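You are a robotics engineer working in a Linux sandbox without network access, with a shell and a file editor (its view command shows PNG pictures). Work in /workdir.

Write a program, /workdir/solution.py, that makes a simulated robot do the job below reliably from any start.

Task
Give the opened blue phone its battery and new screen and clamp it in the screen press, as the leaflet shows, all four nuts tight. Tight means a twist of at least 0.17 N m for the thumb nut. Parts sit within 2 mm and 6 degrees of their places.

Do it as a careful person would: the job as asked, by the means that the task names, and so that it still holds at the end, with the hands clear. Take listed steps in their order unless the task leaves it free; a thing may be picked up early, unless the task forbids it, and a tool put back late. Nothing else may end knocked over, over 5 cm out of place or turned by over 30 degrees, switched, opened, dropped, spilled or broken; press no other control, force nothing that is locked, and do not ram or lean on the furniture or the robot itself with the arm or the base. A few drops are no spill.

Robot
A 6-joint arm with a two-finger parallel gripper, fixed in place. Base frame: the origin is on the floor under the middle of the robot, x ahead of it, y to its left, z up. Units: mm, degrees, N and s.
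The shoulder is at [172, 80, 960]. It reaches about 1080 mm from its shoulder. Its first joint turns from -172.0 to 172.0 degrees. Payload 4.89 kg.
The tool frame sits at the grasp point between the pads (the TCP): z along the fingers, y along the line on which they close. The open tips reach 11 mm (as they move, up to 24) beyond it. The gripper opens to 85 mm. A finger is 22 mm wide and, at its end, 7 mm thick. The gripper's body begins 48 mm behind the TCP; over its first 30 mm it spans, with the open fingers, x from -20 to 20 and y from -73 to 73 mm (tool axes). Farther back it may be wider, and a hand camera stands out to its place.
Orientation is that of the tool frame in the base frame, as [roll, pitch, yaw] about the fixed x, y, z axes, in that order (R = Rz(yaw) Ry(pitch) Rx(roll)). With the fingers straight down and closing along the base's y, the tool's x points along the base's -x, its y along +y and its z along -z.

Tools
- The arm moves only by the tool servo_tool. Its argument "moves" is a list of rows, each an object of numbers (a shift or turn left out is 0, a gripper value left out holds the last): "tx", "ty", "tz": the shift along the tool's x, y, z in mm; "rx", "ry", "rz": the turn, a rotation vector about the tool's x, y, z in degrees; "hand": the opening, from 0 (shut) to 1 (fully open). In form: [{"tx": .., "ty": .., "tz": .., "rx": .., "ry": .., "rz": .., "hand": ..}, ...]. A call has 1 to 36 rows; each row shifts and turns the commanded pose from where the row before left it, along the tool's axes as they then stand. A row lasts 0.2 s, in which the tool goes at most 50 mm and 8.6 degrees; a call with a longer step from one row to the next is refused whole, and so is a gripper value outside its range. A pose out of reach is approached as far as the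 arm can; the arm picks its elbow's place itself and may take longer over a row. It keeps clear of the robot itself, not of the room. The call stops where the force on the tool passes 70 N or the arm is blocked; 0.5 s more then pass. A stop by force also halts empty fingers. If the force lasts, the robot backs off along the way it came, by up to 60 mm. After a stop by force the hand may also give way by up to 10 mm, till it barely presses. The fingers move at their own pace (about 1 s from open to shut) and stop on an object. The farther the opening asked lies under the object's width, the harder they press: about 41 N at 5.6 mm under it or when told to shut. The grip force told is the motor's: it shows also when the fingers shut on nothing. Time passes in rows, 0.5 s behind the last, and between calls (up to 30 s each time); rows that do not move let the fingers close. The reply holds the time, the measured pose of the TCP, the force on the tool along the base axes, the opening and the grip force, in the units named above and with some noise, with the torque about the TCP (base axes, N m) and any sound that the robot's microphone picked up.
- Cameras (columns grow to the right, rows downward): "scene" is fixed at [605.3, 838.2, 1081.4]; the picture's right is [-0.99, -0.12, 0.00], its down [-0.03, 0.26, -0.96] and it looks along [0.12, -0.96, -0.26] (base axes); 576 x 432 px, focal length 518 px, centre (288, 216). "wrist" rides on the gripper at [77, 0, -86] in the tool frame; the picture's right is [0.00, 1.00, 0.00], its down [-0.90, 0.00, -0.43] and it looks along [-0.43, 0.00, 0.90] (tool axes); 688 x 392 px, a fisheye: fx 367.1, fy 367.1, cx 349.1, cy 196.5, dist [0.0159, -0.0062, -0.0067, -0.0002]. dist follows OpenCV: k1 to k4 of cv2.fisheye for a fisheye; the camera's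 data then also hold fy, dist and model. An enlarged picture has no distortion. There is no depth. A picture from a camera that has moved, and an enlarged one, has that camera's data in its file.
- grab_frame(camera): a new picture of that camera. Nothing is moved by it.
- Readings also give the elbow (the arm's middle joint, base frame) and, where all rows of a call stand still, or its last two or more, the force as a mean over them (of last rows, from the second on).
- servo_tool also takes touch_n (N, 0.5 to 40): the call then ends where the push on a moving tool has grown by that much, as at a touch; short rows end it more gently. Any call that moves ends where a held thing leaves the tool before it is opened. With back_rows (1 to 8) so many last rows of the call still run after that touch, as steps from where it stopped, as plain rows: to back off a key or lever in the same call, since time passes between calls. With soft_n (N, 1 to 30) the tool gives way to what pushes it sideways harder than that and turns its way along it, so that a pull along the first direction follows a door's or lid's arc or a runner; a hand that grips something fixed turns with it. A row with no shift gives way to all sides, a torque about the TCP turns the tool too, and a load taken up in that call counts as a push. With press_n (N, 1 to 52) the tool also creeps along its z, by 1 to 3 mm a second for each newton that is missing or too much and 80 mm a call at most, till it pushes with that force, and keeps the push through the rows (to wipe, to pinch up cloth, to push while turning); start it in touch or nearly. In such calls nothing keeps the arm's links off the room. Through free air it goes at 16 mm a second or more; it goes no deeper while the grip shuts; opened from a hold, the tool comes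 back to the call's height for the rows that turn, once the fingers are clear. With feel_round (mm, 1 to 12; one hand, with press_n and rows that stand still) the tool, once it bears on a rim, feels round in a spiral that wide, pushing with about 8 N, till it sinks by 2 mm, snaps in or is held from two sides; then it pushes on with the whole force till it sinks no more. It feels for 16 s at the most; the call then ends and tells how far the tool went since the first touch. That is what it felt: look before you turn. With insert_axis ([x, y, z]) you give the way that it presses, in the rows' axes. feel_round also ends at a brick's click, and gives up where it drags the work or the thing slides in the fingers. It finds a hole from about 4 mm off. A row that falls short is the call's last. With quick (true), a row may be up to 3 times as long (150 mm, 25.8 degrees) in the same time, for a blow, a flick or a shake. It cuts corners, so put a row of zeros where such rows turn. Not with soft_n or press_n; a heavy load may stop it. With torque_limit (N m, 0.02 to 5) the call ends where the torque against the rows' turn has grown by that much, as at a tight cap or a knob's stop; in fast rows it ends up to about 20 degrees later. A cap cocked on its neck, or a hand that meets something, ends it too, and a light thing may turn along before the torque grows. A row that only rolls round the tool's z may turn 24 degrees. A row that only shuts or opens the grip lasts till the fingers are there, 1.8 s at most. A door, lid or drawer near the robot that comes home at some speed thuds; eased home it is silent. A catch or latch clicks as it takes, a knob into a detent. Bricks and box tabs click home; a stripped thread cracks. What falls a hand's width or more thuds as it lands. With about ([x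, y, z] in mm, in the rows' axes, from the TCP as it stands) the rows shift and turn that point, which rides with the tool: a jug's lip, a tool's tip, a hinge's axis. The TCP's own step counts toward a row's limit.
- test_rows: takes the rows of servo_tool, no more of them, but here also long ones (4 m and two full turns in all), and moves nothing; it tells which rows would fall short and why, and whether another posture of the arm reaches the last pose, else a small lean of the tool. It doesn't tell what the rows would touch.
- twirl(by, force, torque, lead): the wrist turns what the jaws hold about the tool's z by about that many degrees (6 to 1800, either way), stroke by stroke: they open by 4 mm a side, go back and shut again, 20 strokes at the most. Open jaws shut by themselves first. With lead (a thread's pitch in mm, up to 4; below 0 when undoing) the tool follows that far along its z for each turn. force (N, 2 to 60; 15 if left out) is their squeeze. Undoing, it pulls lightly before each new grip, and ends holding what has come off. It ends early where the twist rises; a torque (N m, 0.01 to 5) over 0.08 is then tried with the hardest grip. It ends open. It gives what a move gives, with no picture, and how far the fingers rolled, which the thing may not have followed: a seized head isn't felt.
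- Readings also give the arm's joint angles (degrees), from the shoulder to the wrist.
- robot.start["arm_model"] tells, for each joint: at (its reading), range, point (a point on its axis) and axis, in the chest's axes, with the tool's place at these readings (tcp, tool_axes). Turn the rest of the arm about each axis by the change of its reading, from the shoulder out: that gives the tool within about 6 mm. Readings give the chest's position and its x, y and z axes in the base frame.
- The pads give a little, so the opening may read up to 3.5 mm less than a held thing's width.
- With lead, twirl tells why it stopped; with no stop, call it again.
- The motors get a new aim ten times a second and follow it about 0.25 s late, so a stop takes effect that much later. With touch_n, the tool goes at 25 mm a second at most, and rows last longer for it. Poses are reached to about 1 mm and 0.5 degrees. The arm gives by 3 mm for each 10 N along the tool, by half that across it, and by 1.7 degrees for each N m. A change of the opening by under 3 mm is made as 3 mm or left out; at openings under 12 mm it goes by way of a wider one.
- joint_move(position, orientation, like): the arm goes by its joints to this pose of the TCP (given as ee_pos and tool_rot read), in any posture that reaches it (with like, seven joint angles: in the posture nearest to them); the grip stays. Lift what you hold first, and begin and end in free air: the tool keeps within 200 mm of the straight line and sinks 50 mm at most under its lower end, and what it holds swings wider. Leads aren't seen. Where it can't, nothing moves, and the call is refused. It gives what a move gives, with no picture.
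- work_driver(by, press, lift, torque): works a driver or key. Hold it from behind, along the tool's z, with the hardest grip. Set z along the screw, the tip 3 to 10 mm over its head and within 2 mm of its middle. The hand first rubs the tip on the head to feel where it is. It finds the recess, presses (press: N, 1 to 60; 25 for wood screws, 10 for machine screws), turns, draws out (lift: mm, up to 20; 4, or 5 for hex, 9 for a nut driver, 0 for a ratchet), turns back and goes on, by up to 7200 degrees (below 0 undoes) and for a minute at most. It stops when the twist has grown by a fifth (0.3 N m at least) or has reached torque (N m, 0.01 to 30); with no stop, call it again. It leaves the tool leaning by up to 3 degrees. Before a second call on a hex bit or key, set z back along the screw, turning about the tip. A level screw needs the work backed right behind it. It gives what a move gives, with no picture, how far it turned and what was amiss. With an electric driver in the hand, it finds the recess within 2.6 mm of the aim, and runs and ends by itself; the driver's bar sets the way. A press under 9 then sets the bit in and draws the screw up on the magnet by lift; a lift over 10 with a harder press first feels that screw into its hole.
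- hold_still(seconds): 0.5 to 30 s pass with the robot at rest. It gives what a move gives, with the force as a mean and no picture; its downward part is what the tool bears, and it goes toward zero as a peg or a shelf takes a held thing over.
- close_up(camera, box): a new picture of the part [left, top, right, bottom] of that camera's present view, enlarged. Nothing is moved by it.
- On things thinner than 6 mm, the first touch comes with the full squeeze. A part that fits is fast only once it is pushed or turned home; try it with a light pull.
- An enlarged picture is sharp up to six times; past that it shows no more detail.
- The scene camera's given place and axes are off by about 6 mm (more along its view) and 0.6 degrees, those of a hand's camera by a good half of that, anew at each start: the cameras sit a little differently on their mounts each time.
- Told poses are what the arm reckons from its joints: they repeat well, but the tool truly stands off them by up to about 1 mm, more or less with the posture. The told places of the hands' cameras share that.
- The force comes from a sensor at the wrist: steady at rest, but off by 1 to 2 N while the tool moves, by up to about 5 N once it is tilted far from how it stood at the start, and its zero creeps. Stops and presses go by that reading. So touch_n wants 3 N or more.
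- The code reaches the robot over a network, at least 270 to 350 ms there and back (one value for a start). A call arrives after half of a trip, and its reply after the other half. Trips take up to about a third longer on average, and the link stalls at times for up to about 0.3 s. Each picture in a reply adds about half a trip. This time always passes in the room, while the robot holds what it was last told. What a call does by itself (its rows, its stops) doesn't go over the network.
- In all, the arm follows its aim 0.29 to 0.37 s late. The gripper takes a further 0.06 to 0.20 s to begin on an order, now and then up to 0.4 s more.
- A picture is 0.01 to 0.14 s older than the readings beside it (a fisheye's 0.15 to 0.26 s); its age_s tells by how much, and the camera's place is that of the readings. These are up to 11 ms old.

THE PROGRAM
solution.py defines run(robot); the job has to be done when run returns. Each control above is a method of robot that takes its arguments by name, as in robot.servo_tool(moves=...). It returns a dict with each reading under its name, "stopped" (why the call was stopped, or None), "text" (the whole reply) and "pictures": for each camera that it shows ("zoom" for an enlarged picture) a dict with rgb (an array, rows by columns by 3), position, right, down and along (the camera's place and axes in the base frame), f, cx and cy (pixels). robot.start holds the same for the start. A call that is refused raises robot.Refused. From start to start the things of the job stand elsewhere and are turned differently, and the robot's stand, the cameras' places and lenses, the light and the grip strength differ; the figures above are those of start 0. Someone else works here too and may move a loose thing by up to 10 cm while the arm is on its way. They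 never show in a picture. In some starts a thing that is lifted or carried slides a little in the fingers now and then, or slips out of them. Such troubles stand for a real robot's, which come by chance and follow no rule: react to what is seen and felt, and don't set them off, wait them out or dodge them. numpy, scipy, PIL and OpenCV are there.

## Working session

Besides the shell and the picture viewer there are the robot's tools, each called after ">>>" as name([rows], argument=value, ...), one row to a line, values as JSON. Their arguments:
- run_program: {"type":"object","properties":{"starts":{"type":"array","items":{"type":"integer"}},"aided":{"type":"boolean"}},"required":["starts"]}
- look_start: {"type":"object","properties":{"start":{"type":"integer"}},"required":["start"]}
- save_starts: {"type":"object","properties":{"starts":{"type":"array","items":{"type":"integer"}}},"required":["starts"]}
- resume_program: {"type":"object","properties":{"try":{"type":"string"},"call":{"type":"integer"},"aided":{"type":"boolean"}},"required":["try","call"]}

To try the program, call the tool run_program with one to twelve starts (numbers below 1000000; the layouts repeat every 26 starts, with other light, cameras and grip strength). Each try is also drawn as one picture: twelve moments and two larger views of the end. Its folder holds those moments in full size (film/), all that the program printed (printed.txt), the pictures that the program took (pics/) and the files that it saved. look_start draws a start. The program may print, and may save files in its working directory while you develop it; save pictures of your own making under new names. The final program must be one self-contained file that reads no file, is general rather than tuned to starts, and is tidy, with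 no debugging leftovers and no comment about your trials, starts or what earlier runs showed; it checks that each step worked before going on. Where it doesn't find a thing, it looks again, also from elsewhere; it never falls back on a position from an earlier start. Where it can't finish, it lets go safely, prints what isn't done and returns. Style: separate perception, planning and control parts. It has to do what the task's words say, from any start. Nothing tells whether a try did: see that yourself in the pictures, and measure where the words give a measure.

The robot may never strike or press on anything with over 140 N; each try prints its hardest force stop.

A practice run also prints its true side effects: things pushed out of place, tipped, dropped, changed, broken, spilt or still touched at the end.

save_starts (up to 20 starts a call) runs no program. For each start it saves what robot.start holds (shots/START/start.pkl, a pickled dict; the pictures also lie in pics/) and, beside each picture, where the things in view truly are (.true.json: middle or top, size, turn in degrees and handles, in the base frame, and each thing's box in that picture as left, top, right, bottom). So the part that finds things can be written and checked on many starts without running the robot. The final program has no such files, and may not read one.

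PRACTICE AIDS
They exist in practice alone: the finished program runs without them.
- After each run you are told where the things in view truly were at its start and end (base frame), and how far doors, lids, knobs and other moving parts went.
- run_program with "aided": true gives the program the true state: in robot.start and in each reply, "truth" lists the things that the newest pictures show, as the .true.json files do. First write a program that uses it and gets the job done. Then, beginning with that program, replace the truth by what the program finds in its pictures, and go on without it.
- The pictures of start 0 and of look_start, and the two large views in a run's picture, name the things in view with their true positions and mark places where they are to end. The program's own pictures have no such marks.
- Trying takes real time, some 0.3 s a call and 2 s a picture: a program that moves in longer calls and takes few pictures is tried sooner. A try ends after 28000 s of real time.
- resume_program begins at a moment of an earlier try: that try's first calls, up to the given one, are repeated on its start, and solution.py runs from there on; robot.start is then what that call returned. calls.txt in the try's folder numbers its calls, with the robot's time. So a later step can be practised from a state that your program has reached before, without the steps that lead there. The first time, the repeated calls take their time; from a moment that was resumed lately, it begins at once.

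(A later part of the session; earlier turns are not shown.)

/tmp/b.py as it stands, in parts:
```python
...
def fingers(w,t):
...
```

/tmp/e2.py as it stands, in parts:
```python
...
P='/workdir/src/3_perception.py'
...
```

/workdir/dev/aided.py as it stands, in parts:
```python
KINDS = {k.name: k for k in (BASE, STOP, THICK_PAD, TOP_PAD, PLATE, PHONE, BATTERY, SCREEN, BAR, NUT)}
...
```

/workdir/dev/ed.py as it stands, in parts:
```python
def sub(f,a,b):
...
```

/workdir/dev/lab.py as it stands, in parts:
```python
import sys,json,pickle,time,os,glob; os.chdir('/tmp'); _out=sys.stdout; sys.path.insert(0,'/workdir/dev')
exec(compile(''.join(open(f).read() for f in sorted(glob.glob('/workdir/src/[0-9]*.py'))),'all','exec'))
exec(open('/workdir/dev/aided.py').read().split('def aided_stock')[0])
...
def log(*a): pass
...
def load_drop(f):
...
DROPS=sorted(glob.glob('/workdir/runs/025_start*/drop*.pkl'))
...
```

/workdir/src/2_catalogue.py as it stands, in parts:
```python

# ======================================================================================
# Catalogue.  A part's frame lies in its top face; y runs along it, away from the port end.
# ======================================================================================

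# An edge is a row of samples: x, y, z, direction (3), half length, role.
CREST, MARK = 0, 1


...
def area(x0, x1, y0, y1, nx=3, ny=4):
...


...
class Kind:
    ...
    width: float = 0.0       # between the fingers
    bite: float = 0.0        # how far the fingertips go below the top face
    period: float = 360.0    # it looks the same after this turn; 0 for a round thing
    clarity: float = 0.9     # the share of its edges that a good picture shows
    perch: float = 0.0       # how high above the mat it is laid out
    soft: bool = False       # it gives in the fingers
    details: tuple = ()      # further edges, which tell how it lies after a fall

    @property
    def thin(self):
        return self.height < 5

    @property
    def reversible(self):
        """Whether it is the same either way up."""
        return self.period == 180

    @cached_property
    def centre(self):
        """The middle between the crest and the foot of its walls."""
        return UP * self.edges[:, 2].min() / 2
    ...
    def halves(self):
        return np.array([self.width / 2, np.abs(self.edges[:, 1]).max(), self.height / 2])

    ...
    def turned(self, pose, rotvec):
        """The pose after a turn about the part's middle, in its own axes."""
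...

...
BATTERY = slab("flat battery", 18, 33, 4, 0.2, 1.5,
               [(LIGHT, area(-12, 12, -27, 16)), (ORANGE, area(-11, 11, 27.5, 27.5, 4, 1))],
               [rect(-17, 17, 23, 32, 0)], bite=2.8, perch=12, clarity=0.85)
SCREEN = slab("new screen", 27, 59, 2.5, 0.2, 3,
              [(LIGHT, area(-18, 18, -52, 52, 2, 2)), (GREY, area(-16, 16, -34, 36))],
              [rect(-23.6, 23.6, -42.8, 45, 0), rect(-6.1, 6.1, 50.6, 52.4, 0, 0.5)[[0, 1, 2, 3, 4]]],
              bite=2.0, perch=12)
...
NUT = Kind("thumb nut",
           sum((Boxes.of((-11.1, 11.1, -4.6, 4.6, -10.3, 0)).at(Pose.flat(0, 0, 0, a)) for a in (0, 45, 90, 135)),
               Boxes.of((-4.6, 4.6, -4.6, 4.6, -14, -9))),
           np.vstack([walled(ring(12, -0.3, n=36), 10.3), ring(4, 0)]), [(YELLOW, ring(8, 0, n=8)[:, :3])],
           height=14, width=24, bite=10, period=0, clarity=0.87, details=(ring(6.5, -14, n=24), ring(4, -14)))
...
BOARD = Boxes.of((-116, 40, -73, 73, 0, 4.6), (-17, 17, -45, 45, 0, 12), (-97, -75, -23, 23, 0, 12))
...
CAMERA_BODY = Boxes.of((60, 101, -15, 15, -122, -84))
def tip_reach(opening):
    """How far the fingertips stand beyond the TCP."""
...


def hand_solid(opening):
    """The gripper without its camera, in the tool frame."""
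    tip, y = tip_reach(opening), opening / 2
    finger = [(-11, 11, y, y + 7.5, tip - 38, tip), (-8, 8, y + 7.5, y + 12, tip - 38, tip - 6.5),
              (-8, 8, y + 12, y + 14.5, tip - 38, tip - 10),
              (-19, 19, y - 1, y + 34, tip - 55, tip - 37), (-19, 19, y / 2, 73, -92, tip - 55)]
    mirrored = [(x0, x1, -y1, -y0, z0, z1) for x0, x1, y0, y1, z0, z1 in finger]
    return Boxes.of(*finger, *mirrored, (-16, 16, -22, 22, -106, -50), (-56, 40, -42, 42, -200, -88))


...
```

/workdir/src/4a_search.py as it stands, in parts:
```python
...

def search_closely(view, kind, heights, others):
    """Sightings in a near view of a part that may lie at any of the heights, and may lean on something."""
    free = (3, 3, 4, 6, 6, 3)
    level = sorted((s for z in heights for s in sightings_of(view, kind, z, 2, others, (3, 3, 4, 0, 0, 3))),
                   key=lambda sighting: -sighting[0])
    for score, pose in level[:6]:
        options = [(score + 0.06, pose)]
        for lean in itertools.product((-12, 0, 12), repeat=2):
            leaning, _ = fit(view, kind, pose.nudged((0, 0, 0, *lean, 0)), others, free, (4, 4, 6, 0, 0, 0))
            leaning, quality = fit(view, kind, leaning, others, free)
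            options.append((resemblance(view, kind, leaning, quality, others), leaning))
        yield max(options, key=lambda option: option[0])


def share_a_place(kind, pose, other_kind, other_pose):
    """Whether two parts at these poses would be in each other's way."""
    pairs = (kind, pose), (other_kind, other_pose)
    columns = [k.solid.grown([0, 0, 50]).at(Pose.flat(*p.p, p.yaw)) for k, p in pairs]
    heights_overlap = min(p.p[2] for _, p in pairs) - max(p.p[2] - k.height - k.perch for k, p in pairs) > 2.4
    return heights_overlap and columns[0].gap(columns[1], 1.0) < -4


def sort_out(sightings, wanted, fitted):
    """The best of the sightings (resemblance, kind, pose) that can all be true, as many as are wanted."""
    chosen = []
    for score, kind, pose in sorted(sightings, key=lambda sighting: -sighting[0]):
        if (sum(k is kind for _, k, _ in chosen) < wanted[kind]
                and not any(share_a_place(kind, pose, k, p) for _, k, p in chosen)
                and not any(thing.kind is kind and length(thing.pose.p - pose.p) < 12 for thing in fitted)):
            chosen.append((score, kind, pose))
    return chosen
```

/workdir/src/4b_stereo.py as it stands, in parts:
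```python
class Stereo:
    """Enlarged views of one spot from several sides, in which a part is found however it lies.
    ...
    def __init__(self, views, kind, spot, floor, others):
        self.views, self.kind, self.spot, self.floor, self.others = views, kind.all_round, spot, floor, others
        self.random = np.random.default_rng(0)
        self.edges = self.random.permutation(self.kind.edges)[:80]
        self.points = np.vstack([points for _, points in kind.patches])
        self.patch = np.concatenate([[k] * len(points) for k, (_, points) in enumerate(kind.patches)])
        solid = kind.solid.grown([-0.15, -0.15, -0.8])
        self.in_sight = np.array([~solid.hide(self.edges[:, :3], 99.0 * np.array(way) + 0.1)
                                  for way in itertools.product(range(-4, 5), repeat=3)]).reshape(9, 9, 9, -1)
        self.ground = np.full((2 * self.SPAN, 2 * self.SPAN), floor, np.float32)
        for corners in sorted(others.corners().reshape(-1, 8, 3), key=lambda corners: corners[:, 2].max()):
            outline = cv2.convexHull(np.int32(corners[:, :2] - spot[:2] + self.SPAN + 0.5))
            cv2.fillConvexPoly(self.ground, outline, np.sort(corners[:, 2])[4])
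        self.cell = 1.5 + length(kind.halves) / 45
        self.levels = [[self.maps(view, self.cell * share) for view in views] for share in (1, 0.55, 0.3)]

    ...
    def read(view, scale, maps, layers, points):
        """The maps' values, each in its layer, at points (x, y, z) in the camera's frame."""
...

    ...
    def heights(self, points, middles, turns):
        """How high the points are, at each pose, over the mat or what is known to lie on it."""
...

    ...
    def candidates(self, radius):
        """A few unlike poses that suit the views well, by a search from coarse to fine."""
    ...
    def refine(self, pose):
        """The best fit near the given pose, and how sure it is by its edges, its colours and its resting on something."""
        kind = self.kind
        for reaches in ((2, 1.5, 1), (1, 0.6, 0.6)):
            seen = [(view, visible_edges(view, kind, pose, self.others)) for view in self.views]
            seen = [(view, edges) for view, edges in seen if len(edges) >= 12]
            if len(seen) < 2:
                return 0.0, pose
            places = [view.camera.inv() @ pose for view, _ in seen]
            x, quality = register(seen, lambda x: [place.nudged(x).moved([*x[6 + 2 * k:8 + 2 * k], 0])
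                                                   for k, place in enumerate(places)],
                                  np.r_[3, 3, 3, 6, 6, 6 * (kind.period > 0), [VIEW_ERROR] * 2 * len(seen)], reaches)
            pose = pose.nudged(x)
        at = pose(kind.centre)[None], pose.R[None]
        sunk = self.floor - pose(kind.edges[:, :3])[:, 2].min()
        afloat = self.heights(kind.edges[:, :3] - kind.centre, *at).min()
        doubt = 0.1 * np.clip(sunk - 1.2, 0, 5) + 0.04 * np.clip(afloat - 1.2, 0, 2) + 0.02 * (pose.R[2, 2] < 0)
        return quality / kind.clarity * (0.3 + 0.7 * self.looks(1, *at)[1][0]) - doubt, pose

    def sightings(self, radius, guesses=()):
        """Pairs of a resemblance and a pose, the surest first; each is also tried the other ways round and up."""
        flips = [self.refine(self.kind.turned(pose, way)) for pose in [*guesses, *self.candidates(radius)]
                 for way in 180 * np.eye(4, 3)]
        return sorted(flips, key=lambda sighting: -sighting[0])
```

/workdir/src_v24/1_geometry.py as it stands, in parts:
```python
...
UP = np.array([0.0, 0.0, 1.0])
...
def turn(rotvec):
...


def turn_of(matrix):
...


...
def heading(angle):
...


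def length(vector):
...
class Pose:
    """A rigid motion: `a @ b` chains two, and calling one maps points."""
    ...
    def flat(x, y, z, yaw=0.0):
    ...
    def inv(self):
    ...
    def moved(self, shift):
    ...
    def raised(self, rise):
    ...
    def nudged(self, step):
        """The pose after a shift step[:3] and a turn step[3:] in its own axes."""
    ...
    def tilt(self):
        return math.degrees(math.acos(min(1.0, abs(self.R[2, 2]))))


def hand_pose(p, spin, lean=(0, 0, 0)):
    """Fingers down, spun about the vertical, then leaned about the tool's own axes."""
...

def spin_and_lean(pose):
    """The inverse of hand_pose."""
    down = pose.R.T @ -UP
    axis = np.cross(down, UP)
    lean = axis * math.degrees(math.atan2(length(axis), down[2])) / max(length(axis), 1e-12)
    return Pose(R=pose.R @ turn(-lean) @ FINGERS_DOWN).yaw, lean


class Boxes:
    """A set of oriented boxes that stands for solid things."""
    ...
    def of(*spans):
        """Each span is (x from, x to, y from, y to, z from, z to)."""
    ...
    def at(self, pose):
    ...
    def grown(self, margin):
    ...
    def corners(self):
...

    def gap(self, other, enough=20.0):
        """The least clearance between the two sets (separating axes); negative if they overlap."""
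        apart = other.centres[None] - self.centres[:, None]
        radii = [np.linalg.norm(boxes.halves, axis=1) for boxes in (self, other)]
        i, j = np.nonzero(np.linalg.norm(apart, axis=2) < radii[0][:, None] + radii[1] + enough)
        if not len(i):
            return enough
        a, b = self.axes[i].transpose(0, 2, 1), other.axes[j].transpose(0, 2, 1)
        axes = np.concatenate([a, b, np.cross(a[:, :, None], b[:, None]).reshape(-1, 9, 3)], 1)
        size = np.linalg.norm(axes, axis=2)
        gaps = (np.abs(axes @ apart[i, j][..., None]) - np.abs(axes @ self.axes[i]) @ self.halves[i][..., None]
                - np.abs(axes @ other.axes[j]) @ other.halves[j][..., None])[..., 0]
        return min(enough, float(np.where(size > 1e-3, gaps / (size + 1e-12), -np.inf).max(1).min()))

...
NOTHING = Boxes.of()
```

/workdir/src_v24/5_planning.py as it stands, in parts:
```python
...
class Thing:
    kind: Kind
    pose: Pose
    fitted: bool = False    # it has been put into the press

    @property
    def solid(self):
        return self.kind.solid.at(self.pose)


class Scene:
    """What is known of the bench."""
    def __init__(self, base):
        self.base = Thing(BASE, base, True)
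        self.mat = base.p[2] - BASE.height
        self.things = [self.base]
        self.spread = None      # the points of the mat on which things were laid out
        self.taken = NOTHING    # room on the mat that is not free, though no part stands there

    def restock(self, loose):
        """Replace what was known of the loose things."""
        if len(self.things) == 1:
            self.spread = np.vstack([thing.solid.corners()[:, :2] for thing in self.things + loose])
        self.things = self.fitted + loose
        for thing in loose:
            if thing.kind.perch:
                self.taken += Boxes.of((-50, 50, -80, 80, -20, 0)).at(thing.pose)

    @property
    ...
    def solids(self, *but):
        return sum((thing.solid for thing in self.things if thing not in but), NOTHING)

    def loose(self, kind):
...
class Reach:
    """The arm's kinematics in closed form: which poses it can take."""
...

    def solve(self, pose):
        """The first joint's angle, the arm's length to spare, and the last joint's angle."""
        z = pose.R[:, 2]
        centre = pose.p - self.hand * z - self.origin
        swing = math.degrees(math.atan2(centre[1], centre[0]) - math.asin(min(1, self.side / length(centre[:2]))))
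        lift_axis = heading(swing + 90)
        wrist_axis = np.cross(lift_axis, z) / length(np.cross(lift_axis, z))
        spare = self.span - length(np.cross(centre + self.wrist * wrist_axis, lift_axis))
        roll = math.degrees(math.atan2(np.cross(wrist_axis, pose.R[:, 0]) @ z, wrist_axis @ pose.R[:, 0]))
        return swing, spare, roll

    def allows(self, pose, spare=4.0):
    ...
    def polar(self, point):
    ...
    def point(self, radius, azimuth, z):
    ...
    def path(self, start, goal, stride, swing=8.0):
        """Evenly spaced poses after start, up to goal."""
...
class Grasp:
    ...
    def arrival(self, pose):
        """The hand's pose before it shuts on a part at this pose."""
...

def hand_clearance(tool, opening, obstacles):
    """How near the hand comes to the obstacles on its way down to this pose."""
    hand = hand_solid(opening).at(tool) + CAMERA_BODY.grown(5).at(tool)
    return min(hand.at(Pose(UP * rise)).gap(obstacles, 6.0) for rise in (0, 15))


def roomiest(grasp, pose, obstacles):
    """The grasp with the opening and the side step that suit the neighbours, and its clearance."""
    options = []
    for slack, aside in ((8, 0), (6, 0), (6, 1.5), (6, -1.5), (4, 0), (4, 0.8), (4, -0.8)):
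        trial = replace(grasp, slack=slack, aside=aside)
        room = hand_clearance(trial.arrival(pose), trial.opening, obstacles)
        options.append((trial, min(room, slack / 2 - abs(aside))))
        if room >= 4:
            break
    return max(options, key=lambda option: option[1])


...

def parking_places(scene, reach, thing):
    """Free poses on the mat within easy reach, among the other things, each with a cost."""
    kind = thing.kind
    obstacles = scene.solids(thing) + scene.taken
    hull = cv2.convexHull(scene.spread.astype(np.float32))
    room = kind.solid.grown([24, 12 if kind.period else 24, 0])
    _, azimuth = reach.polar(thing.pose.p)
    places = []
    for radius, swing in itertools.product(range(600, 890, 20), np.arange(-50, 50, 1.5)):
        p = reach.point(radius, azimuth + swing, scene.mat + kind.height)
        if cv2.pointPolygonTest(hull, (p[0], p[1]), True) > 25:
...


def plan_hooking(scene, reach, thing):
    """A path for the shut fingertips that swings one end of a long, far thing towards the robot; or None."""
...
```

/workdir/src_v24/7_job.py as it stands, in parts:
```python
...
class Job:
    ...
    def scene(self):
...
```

```bash
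cd /workdir && python - <<'E'
import sys; sys.path.insert(0,'/workdir/dev')
from ed import sub
# ---- catalogue: a closer model of the finger linkage
sub('2_catalogue.py','''              (-19, 19, y - 1, y + 34, tip - 55, tip - 37), (-19, 19, y / 2, 73, -92, tip - 55)]''',
'''              (-19, 19, y - 1, y + 34, tip - 55, tip - 37), (-19, 19, y / 2, max(y + 34, 48), tip - 70, tip - 55),
              (-19, 19, y / 2, max(y + 31, 64), -92, tip - 70)]''')
sub('2_catalogue.py','''        return np.array([self.width / 2, np.abs(self.edges[:, 1]).max(), self.height / 2])''',
'''        return np.array([self.width / 2, self.edges[:, 1].max(), self.height / 2])''')
# ---- stereo
sub('4b_stereo.py','''        self.cell = 1.5''','''        self.ground = cv2.erode(self.ground, np.ones((3, 3)))
        self.cell = 1.5''')
sub('4b_stereo.py','''        sunk = self.floor - pose(kind.edges[:, :3])[:, 2].min()
        afloat = self.heights(kind.edges[:, :3] - kind.centre, *at).min()
        doubt = 0.1 * np.clip(sunk - 1.2, 0, 5) + 0.04 * np.clip(afloat - 1.2, 0, 2) + 0.02 * (pose.R[2, 2] < 0)
''','''        heights = self.heights(kind.edges[:, :3] - kind.centre, *at)
        doubt = (0.3 * np.clip(-heights - 1.5, 0, 2).mean() + 0.04 * np.clip(heights.min() - 1.5, 0, 2)
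                 + 0.02 * (pose.R[2, 2] < 0))
''')
sub('4b_stereo.py','''    def sightings(self, radius, guesses=()):
        """Pairs of a resemblance and a pose, the surest first; each is also tried the other ways round and up."""
        flips = [self.refine(self.kind.turned(pose, way)) for pose in [*guesses, *self.candidates(radius)]
                 for way in 180 * np.eye(4, 3)]
        return sorted(flips, key=lambda sighting: -sighting[0])
''','''    def sightings(self, radius, guess=None):
        """Pairs of a resemblance and a pose, the surest first; each is also tried the other ways round and up."""
        found = [self.refine(self.kind.turned(pose, way))
                 for pose in self.candidates(radius) + ([guess] if guess else []) for way in 180 * np.eye(4, 3)]
        expected = [0.03 * (guess is not None and pose.R[:, 2] @ guess.R[:, 2] > 0.9) for _, pose in found]
        return sorted(((score + bonus, tidied(self.kind, pose, self.floor))
                       for (score, pose), bonus in zip(found, expected)), key=lambda sighting: -sighting[0])


def tidied(kind, pose, floor):
    """The pose with the top up where that is all the same, and level, or on the mat, where it is so within the errors."""
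    if kind.reversible and pose.R[2, 2] < 0:
        pose = kind.turned(pose, (0, 180, 0))
    if pose.R[2, 2] > 0 and np.abs(pose.R[2, :2]) @ kind.halves[:2] < 1.5:
        pose = Pose.flat(*pose(kind.centre), pose.yaw) @ Pose(-kind.centre)
        if pose.p[2] < floor + kind.height + 1.5:
            pose.p[2] = floor + kind.height
    return pose
''')
# ---- search: the single-view search is no longer needed
s=open('/workdir/src/4a_search.py').read()
a=s.index('def search_closely'); b=s.index('def share_a_place'); c=s.index('def sort_out')
s=s[:a]+'''def share_a_place(kind, pose, other_kind, other_pose):
    """Whether two parts at these poses would be in each other's way."""
    pairs = (kind, pose), (other_kind, other_pose)
    if not all(p.level for _, p in pairs):
        return kind is other_kind and length(pose(kind.centre) - other_pose(kind.centre)) < min(kind.halves[:2]) + 5
    columns = [k.solid.grown([0, 0, 50]).at(p) for k, p in pairs]
    heights_overlap = min(p.p[2] for _, p in pairs) - max(p.p[2] - k.height - k.perch for k, p in pairs) > 2.4
    return heights_overlap and columns[0].gap(columns[1], 1.0) < -4


'''+s[c:]
open('/workdir/src/4a_search.py','w').write(s)
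sub('1_geometry.py','''        return math.degrees(math.acos(min(1.0, abs(self.R[2, 2]))))
''','''        return math.degrees(math.acos(np.clip(self.R[2, 2], -1, 1)))

    @property
    def level(self):
        return self.tilt < 0.1
''')
sub('1_geometry.py','''def spin_and_lean(pose):
    """The inverse of hand_pose."""
    down = pose.R.T @ -UP
    axis = np.cross(down, UP)
    lean = axis * math.degrees(math.atan2(length(axis), down[2])) / max(length(axis), 1e-12)
''','''def lean_for(down):
    """The hand's lean at which this direction of the tool frame points straight down."""
    axis = np.cross(down, UP)
    return axis * math.degrees(math.atan2(length(axis), down[2])) / max(length(axis), 1e-12)


def spin_and_lean(pose):
    """The inverse of hand_pose."""
    lean = lean_for(pose.R.T @ -UP)
''')
sub('1_geometry.py','''    def gap(self''','''    @property
    def bottom(self):
        return self.corners()[:, 2].min()

    def gap(self''')
# ---- planning
f='5_planning.py'
sub(f,'''    fitted: bool = False    # it has been put into the press
''','''    fitted: bool = False    # it has been put into the press
    steady: bool = False    # it stands as it was laid out or set down

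    @property
    def middle(self):
        return self.pose(self.kind.centre)
''')
sub(f,'''        self.spread = None      # the points of the mat on which things were laid out
        self.taken = NOTHING    # room on the mat that is not free, though no part stands there

    def restock(self, loose):
        """Replace what was known of the loose things."""
        if len(self.things) == 1:
            self.spread = np.vstack([thing.solid.corners()[:, :2] for thing in self.things + loose])
        self.things = self.fitted + loose
        for thing in loose:
            if thing.kind.perch:
                self.taken += Boxes.of((-50, 50, -80, 80, -20, 0)).at(thing.pose)
''','''        self.outline = None     # round the part of the mat on which things were laid out
        self.board = NOTHING
        self.taken = NOTHING    # room on the mat that is not free, though no part is known to stand there
        self.tried = []         # hand poses at which an awkward part was reached for

    def lay_out(self, loose):
        """Note where things stand at first."""
        self.things += loose
        self.outline = cv2.convexHull(np.float32(self.solids().corners()[:, :2]))
        for screen, battery in itertools.product(self.loose(SCREEN), self.loose(BATTERY)):
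            along = screen.pose.p - battery.pose.p
            self.board = BOARD.at(Pose.flat(*screen.pose.p[:2], self.mat, math.degrees(math.atan2(*along[1::-1]))))

    def restock(self, loose):
        """Replace what was known of the loose things."""
        for thing in loose:
            thing.steady = any(old.steady and length(old.pose.p - thing.pose.p) < 4 for old in self.loose(thing.kind))
        self.things = self.fitted + loose

    def inside(self, point):
        """How far a point lies inside the work area; negative outside."""
        return cv2.pointPolygonTest(self.outline, (float(point[0]), float(point[1])), True)
''')
sub(f,'''        return sum((thing.solid for thing in self.things if thing not in but), NOTHING)''',
'''        return sum((thing.solid for thing in self.things if thing not in but), self.board)''')
sub(f,'''    def solve(self, pose):
        """The first joint's angle, the arm's length to spare, and the last joint's angle."""
        z = pose.R[:, 2]
        centre = pose.p - self.hand * z - self.origin
        swing = math.degrees(math.atan2(centre[1], centre[0]) - math.asin(min(1, self.side / length(centre[:2]))))
        lift_axis = heading(swing + 90)
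        wrist_axis = np.cross(lift_axis, z) / length(np.cross(lift_axis, z))
        spare = self.span - length(np.cross(centre + self.wrist * wrist_axis, lift_axis))
        roll = math.degrees(math.atan2(np.cross(wrist_axis, pose.R[:, 0]) @ z, wrist_axis @ pose.R[:, 0]))
        return swing, spare, roll
''','''    def joints(self, pose):
        """The first joint's angle, and the middles of the two wrist housings, the hand's first."""
        centre = pose.p - self.hand * pose.R[:, 2]
        radius, azimuth = self.polar(centre)
        swing = azimuth - math.degrees(math.asin(min(1, self.side / radius)))
        wrist_axis = np.cross(heading(swing + 90), pose.R[:, 2])
        return swing, centre, centre + self.wrist * wrist_axis / length(wrist_axis)

    def solve(self, pose):
        """The first joint's angle, the arm's length to spare, and the last joint's angle."""
        swing, centre, forearm = self.joints(pose)
        spare = self.span - length(np.cross(forearm - self.origin, heading(swing + 90)))
        x, y, _ = (forearm - centre) / self.wrist @ pose.R
        return swing, spare, math.degrees(math.atan2(-y, x))
''')
sub(f,'''def hand_clearance(tool, opening, obstacles):
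    """How near the hand comes to the obstacles on its way down to this pose."""
    hand = hand_solid(opening).at(tool) + CAMERA_BODY.grown(5).at(tool)
    return min(hand.at(Pose(UP * rise)).gap(obstacles, 6.0) for rise in (0, 15))


def roomiest(grasp, pose, obstacles):''','''def whole_hand(tool, opening):
    return (hand_solid(opening) + CAMERA_BODY.grown(5)).at(tool)


def hand_clearance(tool, opening, obstacles, slanting=False):
    """How near the hand comes to the obstacles on its way to this pose: straight down, or at last along its fingers."""
    back = -APPROACH * tool.R[:, 2]
    way = (0 * UP, back / 2, back, back + 15 * UP, back + 40 * UP) if slanting else (0 * UP, 15 * UP)
    hand = whole_hand(tool, opening)
    return min(hand.at(Pose(shift)).gap(obstacles, 6.0) for shift in way)


def roomiest(grasp, pose, obstacles, slanting=False):''')
sub(f,'''        room = hand_clearance(trial.arrival(pose), trial.opening, obstacles)
''','''        room = hand_clearance(trial.arrival(pose), trial.opening, obstacles, slanting)
''')
sub(f,'''# ======================================================================================


@dataclass(eq=False)
class Thing:''','''# ======================================================================================

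APPROACH = 28.0     # how far the hand comes in along its fingers to a part that lies awkwardly


@dataclass(eq=False)
class Thing:''')
s=open('/workdir/src/'+f).read()
a=s.index('def parking_places'); b=s.index('def plan_hooking')
s=s[:a]+'''def open_spots(scene, reach, near):
    """Points of the mat within easy reach and well inside the work area."""
    _, azimuth = reach.polar(near)
    spots = (reach.point(radius, azimuth + swing, scene.mat)
             for radius, swing in itertools.product(range(600, 890, 20), np.arange(-50, 50, 1.5)))
    return [spot for spot in spots if scene.inside(spot) > 25]


def has_room(scene, thing, pose):
    """Whether a part at this pose would be free for the fingers."""
    margin = [24, 12 if thing.kind.period and pose.level else 24, 24 * (not pose.level)]
    return thing.kind.solid.grown(margin).at(pose).gap(scene.solids(thing) + scene.taken, 1.0) > 0


def parking_places(scene, reach, thing):
    """Free poses on the mat within easy reach, among the other things, each with a cost."""
    _, azimuth = reach.polar(thing.pose.p)
    places = [(length(spot - thing.pose.p) / 15 + abs(twist) / 8,
               Pose.flat(*spot + UP * thing.kind.height, thing.pose.yaw + reach.polar(spot)[1] - azimuth + twist))
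              for spot in open_spots(scene, reach, thing.pose.p)
              for twist in ((0, -35, 35, -70, 70) if thing.kind.period else (0,))]
    return ((pose, cost) for cost, pose in sorted(places, key=lambda place: place[0]) if has_room(scene, thing, pose))


'''+s[b:]
open('/workdir/src/5a_planning.py','w').write(s)
import os; os.remove('/workdir/src/'+f)
E
cat > src/5b_rescue.py <<'E'


# ---- parts that have fallen --------------------------------------------------------------

FACES = np.r_[np.eye(3), -np.eye(3)]


def closing_lines(kind):
    """The ways in which the pads can lie against a part: its axes, one of them, and its half sizes along them."""
    if kind.period:
        return [(np.eye(3), axis, kind.halves) for axis in range(3) if kind.halves[axis] < 36]
    rim = np.array([kind.width / 2, 2, -kind.centre[2]])
    return [(turn([0, 0, angle]), 0, rim) for angle in range(0, 180, 10)]


def awkward_grasps(kind, pose):
    """The ways to take a part that lies anyhow, each with the axes of the part that it goes by."""
    up = pose.R[2]
    for axes, axis, halves in closing_lines(kind):
        slope = math.degrees(math.asin(np.clip(abs(axes[:, axis] @ up), 0, 1)))
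        if slope > 46:
            continue
        face = np.array(list(itertools.product(*(np.linspace(-h, h, 2 + int(h)) if k != axis else [0]
                                                 for k, h in enumerate(halves))))) @ axes.T
        width, patch = 2 * halves[axis], 4 * np.prod(halves) / halves[axis] / len(face)
        for side, lean in itertools.product((1, -1), range(-40, 57, 8)):
            y = side * axes[:, axis]
            x = np.cross(up, y) / length(np.cross(up, y))
            R = np.column_stack([x, y, np.cross(x, y)]) @ turn([0, lean, 0])
            across, _, deep = (face @ R).T
            for offset, bite in itertools.product((0, -8, 8, -16, 16, -28, 28, -40, 40, -50, 50), (16, 10, 6, 3)):
                under = deep[np.abs(across - offset) < 9]
                if abs(offset) < across.max() - 3:
                    hold = patch * (under < under.min() + bite).sum()
                    cost = (abs(lean) + slope) / 4 + abs(offset) / 4 + 60 / bite + 300 / (hold + 10) + 30 * (width < 9)
                    tcp = kind.centre + R @ [offset, 0, under.min() + bite - tip_reach(width)]
                    yield Grasp(Pose(tcp, R), width, bite, cost), axes


def releases(kind, grasp, axes):
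    """For each face on which the part could be let down: the cost, the hand's lean, and the part's up direction."""
    for up, limits in itertools.product(FACES @ axes.T, ((45, 65), (36, 45))):
        turns_left = 1 - up[2] if kind.thin or not kind.reversible else 1 - abs(up[2])
        lean = np.clip(lean_for(-up @ grasp.tool.R), [-limits[0], -38, 0], [*limits, 0])
        reached = grasp.tool.R @ hand_pose(UP, 0, lean).R[2]
        ratios = np.abs(reached @ axes) / kind.halves
        stands = np.abs(up @ axes) @ kind.halves < 16 and reached @ up > 0
        risk = np.sort(ratios)[1] / max(np.abs(up @ axes) @ ratios, 1e-6)     # from 1 on it tips to another face
        if stands and risk < 0.85 and length(lean) < 66:
            yield 100 * turns_left + 70 * risk ** 2 + length(lean) / 4, lean, up


def arm_fits(scene, reach, tool):
    """Whether the arm reaches a leaning pose with its wrist high enough, and not out over the neighbouring benches."""
    _, centre, forearm = reach.joints(tool)
    airspace = cv2.convexHull(np.vstack([scene.outline, np.float32([[reach.origin[:2]]])]))
    beyond = -cv2.pointPolygonTest(airspace, (float(centre[0]), float(centre[1])), True)
    return (reach.allows(tool, 6.0) and reach.allows(tool.nudged((0, 0, -APPROACH, 0, 0, 0)).raised(30))
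            and min(centre[2], forearm[2]) > scene.mat + 135 and beyond < max(30.0, -scene.inside(tool.p)))


def plan_release(scene, reach, thing, grasp, lean, up, spots):
    """A free place for letting the part down at this lean: the hand's pose there and the part's afterwards; or None."""
    kind, obstacles = thing.kind, scene.solids(thing)
    hand = hand_pose((0, 0, 0), 0, lean)
    part = hand @ grasp.tool.inv()
    rest = Pose(R=turn(lean_for(part.R @ up)) @ part.R)
    rest = rest.moved(-rest(kind.centre) * [1, 1, 0] - UP * kind.solid.at(rest).bottom)
    floor = min(kind.solid.at(part).bottom, whole_hand(hand, grasp.width + 8).bottom - 1)
    if kind.solid.at(part).bottom - floor > 9:
        return None
    hand = hand.moved(-part(kind.centre) * [1, 1, 0] - UP * floor)
    for spot in spots:
        outward = heading(reach.polar(spot)[1])
        places = [Pose.flat(*spot, spin) for spin in range(0, 360, 30)]
        # A part that is left on its side is best taken next by a hand that leans towards the robot.
        for place in sorted(places, key=lambda at: abs(reach.solve(at @ hand)[2]) + 300 * (at @ rest).R[:, 2] @ outward):
            if (arm_fits(scene, reach, place @ hand) and has_room(scene, thing, place @ rest)
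                    and hand_clearance(place @ hand, grasp.width + 8, obstacles, True) > 4):
                return place @ hand, place @ rest
    return None


def plan_rescue(scene, reach, thing):
    """How to bring a part that leans, has toppled or is hemmed in to open mat, as upright as the hand can turn it.

    Returns the grasp, the hand's pose for letting go, and the pose in which the part should come to rest; or None.
    """
    kind, obstacles = thing.kind, scene.solids(thing)
    options, outcomes = [], {}
    for grasp, axes in awkward_grasps(kind, thing.pose):
        tool = thing.pose @ grasp.tool
        if whole_hand(tool, grasp.width).bottom > scene.mat + 0.3 and arm_fits(scene, reach, tool):
            if (key := grasp.tool.R.tobytes()) not in outcomes:
                outcomes[key] = list(releases(kind, grasp, axes))
            again = sum(60 * math.exp(-(length(off.p) / 15) ** 2 - (length(turn_of(off.R)) / 20) ** 2)
                        for off in (tool.inv() @ earlier for earlier in scene.tried))
            options += [(grasp.cost + again + cost, grasp, *release) for cost, *release in outcomes[key]]
    best, rooms = [], {}
    for cost, grasp, lean, up in sorted(options, key=lambda option: option[0]):
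        if len(best) >= 12 and cost > best[11][0]:
            break
        if id(grasp) not in rooms:
            rooms[id(grasp)] = roomiest(grasp, thing.pose, obstacles, True)
        grasp, room = rooms[id(grasp)]
        if room > -0.5 and hand_clearance(grasp.arrival(thing.pose), grasp.opening, thing.solid, True) > 0.5:
            best = sorted(best + [(cost + 8 * max(0.0, 2.5 - room) ** 2, grasp, lean, up)], key=lambda option: option[0])
    probe = Boxes.of((-1, 1, -1, 1, 0, 1))
    spots = sorted(open_spots(scene, reach, thing.middle)[::3], key=lambda spot: length(spot - thing.middle) / 5
                   - probe.at(Pose(spot)).gap(obstacles + scene.taken, 70.0) - min(60.0, scene.inside(spot)))
    for _, grasp, lean, up in best[:30]:
        if release := plan_release(scene, reach, thing, grasp, lean, up, spots[:25]):
            return grasp, *release
    return None
E
cat > dev/restest.py <<'E'
exec(open('/workdir/dev/lab.py').read())
import multiprocessing as mp
def found(f):
    c=f[:-4]+'.found'
    d=load_drop(f); k=d['k']
    known=[t for t in d['things'] if not (t.kind is NUT and t.pose.p[2]>d['mat']+70)]
    if not os.path.exists(c):
        S=Stereo(d['views'],k,np.r_[d['spot'][:2],d['mat']+20],d['mat'],sum((t.solid for t in known),NOTHING))
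        q,p=S.sightings(110)[0]; pickle.dump((q,p.p,p.R),open(c,'wb'))
    q,p,R=pickle.load(open(c,'rb'))
    start=pickle.load(open(os.path.dirname(f)+'/start.pkl','rb'))
    first=load_drop(sorted(glob.glob(os.path.dirname(f)+'/drop*.pkl'))[0])
    sc=Scene(known[0].pose); sc.lay_out([Thing(KINDS[n],Pose(*a)) for n,a in FIRST(f)]); sc.things=known; sc.base=known[0]
    th=Thing(k,Pose(p,R)); sc.things.append(th)
    return d,q,sc,Reach(start),th
import re
def FIRST(f):
    l=[l for l in open(os.path.dirname(f)+'/log.txt') if ' stock ' in l][0]
    return [(n,(np.array(eval(p)),np.eye(3))) for n,p in re.findall(r"\('([a-z ]+)', [\d.]+, array\((\[.*?\])\)",l)]
def one(f):
    d,q,sc,reach,th=found(f); t0=time.time(); out=f"{d['name']:6s} {th.kind.name:13s} q {q:.2f} tilt {th.pose.tilt:4.0f} z {th.middle[2]-sc.mat:4.0f}"
    if q<.55 or th.pose.level: return None
    for n in range(4):
        w=plan_rescue(sc,reach,th)
        if not w: out+=' NONE <<<'; break
        g,end,rest=w; a=g.arrival(th.pose); held=end@g.tool.inv()
        out+=f" | w {g.width:.0f} b {g.bite} s {g.slack} c {g.cost:.0f} lean {spin_and_lean(a)[1][:2].round()}>{spin_and_lean(end)[1][:2].round()} off {math.degrees(math.acos(min(1,held.R[2]@rest.R[2]))):.0f} fall {th.kind.solid.at(held).bottom-sc.mat:.0f} -> {rest.tilt:.0f}"
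        th.pose=tidied(th.kind,rest,sc.mat)
        if th.pose.level: break
    return out+f' t {time.time()-t0:.0f}'
if __name__=='__main__':
    fs=[f for f in DROPS if len(sys.argv)<2 or any(a in pickle.load(open(f,'rb'))['kind'] for a in sys.argv[1:])]
    cv2.setNumThreads(1)
    with mp.Pool(2) as P:
        for s in P.imap(one,fs):
            if s: print(s,flush=True)
E
export OMP_NUM_THREADS=1 OPENBLAS_NUM_THREADS=1; timeout 560 python dev/restest.py | sort -k2,3 -s
```

```text
0:01   clamp bar     q 0.95 tilt   17 z   20 | w 16 b 10 s 8 c 13 lean [  5. -16.]>[ 0. -0.] off 0 fall 0 -> 0 t 0
4:03   clamp bar     q 1.01 tilt   10 z   14 | w 16 b 16 s 8 c 8 lean [3. 8.]>[ 0. -2.] off 0 fall 6 -> 0 t 0
4:05   clamp bar     q 0.93 tilt   11 z   16 | w 16 b 16 s 8 c 8 lean [-2.  8.]>[ 0. -3.] off 0 fall 6 -> 0 t 0
7:01   clamp bar     q 0.96 tilt   30 z   31 | w 16 b 16 s 6 c 11 lean [14. -0.]>[  0. -27.] off 0 fall 6 -> 0 t 1
7:03   clamp bar     q 0.98 tilt   30 z   31 | w 16 b 16 s 6 c 11 lean [14. -0.]>[  0. -27.] off 0 fall 6 -> 0 t 1
9:03   clamp bar     q 0.69 tilt   89 z    8 | w 10 b 16 s 8 c 16 lean [  1. -40.]>[45.  0.] off 45 fall 0 -> 0 t 0
9:04   clamp bar     q 0.93 tilt   14 z   17 | w 16 b 16 s 8 c 10 lean [-10.   8.]>[ 0. -2.] off 0 fall 6 -> 0 t 0
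1:11   end stop      q 0.60 tilt   79 z   18 | w 70 b 16 s 8 c 16 lean [-13. -32.]>[ 0. 45.] off 2 fall 0 -> 0 t 0
1:12   end stop      q 0.83 tilt   89 z   16 | w 30 b 16 s 8 c 5 lean [-1. -0.]>[0. 0.] off 0 fall 0 -> 90 | w 70 b 16 s 8 c 13 lean [ -0. -32.]>[ 0. 58.] off 0 fall 0 -> 0 t 1
6:03   end stop      q 0.84 tilt   90 z   29 | w 70 b 6 s 8 c 31 lean [ 4. 56.]>[  0. -34.] off 0 fall 0 -> 0 t 1
6:09   end stop      q 0.93 tilt  180 z   29 | w 70 b 16 s 8 c 11 lean [  0. -24.]>[ 0. 45.] off 21 fall 0 -> 90 NONE <<< t 1
1:08   flat battery  q 0.87 tilt    9 z   20 | w 66 b 10 s 8 c 12 lean [ 1. -8.]>[0. 1.] off 0 fall 5 -> 0 t 0
4:07   flat battery  q 0.89 tilt   18 z   26 | w 66 b 10 s 8 c 14 lean [-16.  -0.]>[0. 8.] off 0 fall 5 -> 0 t 0
5:08   flat battery  q 0.59 tilt  179 z    5 | w 36 b 6 s 8 c 28 lean [  1. -40.]>[ 0. 65.] off 74 fall 0 -> 0 t 0
0:09   new screen    q 1.00 tilt    5 z    6 | w 54 b 3 s 4 c 27 lean [ 0. -0.]>[0. 5.] off 0 fall 0 -> 0 t 0
1:06   new screen    q 0.91 tilt   20 z   10 NONE <<< t 0
4:10   new screen    q 1.03 tilt    5 z    4 NONE <<< t 0
5:00   new screen    q 0.65 tilt   62 z   25 NONE <<< t 3
6:01   new screen    q 1.04 tilt   20 z   15 | w 54 b 3 s 6 c 44 lean [19.  0.]>[0. 5.] off 0 fall 0 -> 0 t 1
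1:04   opened phone  q 0.89 tilt   14 z   12 NONE <<< t 2
6:00   opened phone  q 0.89 tilt    4 z   17 | w 58 b 6 s 8 c 16 lean [ 3. -0.]>[ 0. -3.] off 0 fall 0 -> 0 t 1
0:03   press plate   q 0.81 tilt    7 z   11 | w 58 b 10 s 8 c 9 lean [-5.  0.]>[ 0. -4.] off 0 fall 1 -> 0 t 0
1:05   press plate   q 0.97 tilt    9 z   15 | w 58 b 10 s 8 c 11 lean [-2. -8.]>[0. 1.] off 0 fall 1 -> 0 t 0
5:06   press plate   q 0.92 tilt   29 z   18 | w 58 b 3 s 8 c 33 lean [29. -0.]>[0. 0.] off 0 fall 0 -> 0 t 0
6:04   press plate   q 0.97 tilt   13 z   16 | w 58 b 10 s 8 c 11 lean [-12.   0.]>[0. 6.] off 0 fall 1 -> 0 t 0
4:00   thick pad     q 0.99 tilt   17 z   16 | w 58 b 10 s 8 c 22 lean [16.  0.]>[0. 4.] off 0 fall 1 -> 0 t 0
5:02   thick pad     q 0.91 tilt   50 z   52 | w 58 b 16 s 8 c 16 lean [ 28. -15.]>[ 0. 27.] off 0 fall 6 -> 0 t 0
1:13   thumb nut     q 0.63 tilt  179 z    4 | w 24 b 3 s 8 c 41 lean [  1. -24.]>[-0. 45.] off 21 fall 0 -> 90 | w 24 b 10 s 8 c 20 lean [ -0. -32.]>[ 0. 45.] off 13 fall 3 -> 0 t 1
2:04   thumb nut     q 0.60 tilt  177 z   19 | w 24 b 3 s 8 c 42 lean [  2. -32.]>[ 0. 60.] off 0 fall 0 -> 90 | w 24 b 10 s 8 c 20 lean [  0. -32.]>[ 0. 45.] off 13 fall 2 -> 0 t 5
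2:06   thumb nut     q 0.74 tilt  179 z    4 NONE <<< t 1
3:03   thumb nut     q 0.78 tilt   90 z   59 | w 24 b 6 s 8 c 24 lean [ -5. -24.]>[ 0. 45.] off 21 fall 0 -> 0 t 1
4:04   thumb nut     q 0.81 tilt  179 z    5 | w 24 b 3 s 8 c 42 lean [ -1. -32.]>[-0. 58.] off 0 fall 0 -> 90 | w 24 b 10 s 8 c 20 lean [ -0. -32.]>[ 0. 45.] off 13 fall 2 -> 0 t 1
4:06   thumb nut     q 0.82 tilt  180 z    4 NONE <<< t 1
5:05   thumb nut     q 0.67 tilt   93 z   12 | w 24 b 3 s 6 c 31 lean [12.  0.]>[ 0. 45.] off 48 fall -0 -> 0 t 1
6:05   thumb nut     q 0.80 tilt   90 z   12 | w 24 b 10 s 8 c 20 lean [  1. -32.]>[ 0. 45.] off 13 fall 2 -> 0 t 0
6:07   thumb nut     q 0.82 tilt  180 z    4 NONE <<< t 1
8:02   thumb nut     q 0.68 tilt   97 z   12 NONE <<< t 1
0:06   top pad       q 0.88 tilt   45 z   60 | w 58 b 16 s 8 c 32 lean [-42.  13.]>[ 0. -3.] off 0 fall 7 -> 0 t 2
1:07   top pad       q 0.90 tilt    7 z   12 | w 58 b 10 s 8 c 9 lean [-4. -0.]>[0. 6.] off 0 fall 1 -> 0 t 0
2:02   top pad       q 0.82 tilt   53 z   31 | w 8 b 16 s 8 c 55 lean [-40. -34.]>[-36.   0.] off 54 fall 0 -> 0 t 1
4:02   top pad       q 0.82 tilt   18 z   18 | w 58 b 10 s 8 c 17 lean [-18.   0.]>[0. 2.] off 0 fall 1 -> 0 t 0
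10:02  clamp bar     q 0.89 tilt   19 z   23 | w 16 b 10 s 6 c 16 lean [  7. -16.]>[0. 2.] off 0 fall 0 -> 0 t 1
11:03  clamp bar     q 0.77 tilt   89 z    7 | w 10 b 16 s 8 c 16 lean [-1. 40.]>[-45.   0.] off 45 fall 0 -> 0 t 0
11:04  clamp bar     q 0.95 tilt    4 z   21 | w 16 b 16 s 8 c 7 lean [-0.  0.]>[ 0. -3.] off 0 fall 6 -> 0 t 0
11:02  end stop      q 0.75 tilt  118 z   14 | w 70 b 16 s 8 c 9 lean [ -0. -16.]>[ 0. 12.] off 0 fall 0 -> 90 | w 70 b 16 s 8 c 13 lean [  0. -32.]>[ 0. 58.] off 0 fall 0 -> 0 t 1
11:08  flat battery  q 0.80 tilt   28 z   10 | w 66 b 6 s 8 c 22 lean [ -0. -32.]>[ 0. -4.] off 0 fall 1 -> 0 t 1
11:12  opened phone  q 0.96 tilt   45 z   37 | w 58 b 16 s 6 c 18 lean [-42.   0.]>[ 0. 19.] off 0 fall 7 -> 0 t 1
10:06  press plate   q 0.71 tilt   12 z   13 | w 58 b 6 s 8 c 16 lean [-12.  -0.]>[ 0. -1.] off 0 fall 0 -> 0 t 0
11:13  press plate   q 0.89 tilt   11 z   11 | w 58 b 6 s 8 c 28 lean [11.  0.]>[ 0. -1.] off 0 fall 0 -> 0 t 1
10:04  thumb nut     q 0.68 tilt  176 z    5 NONE <<< t 1
10:03  top pad       q 0.82 tilt   11 z   17 | w 58 b 16 s 8 c 18 lean [10. -0.]>[ 0. -6.] off 0 fall 7 -> 0 t 1
```

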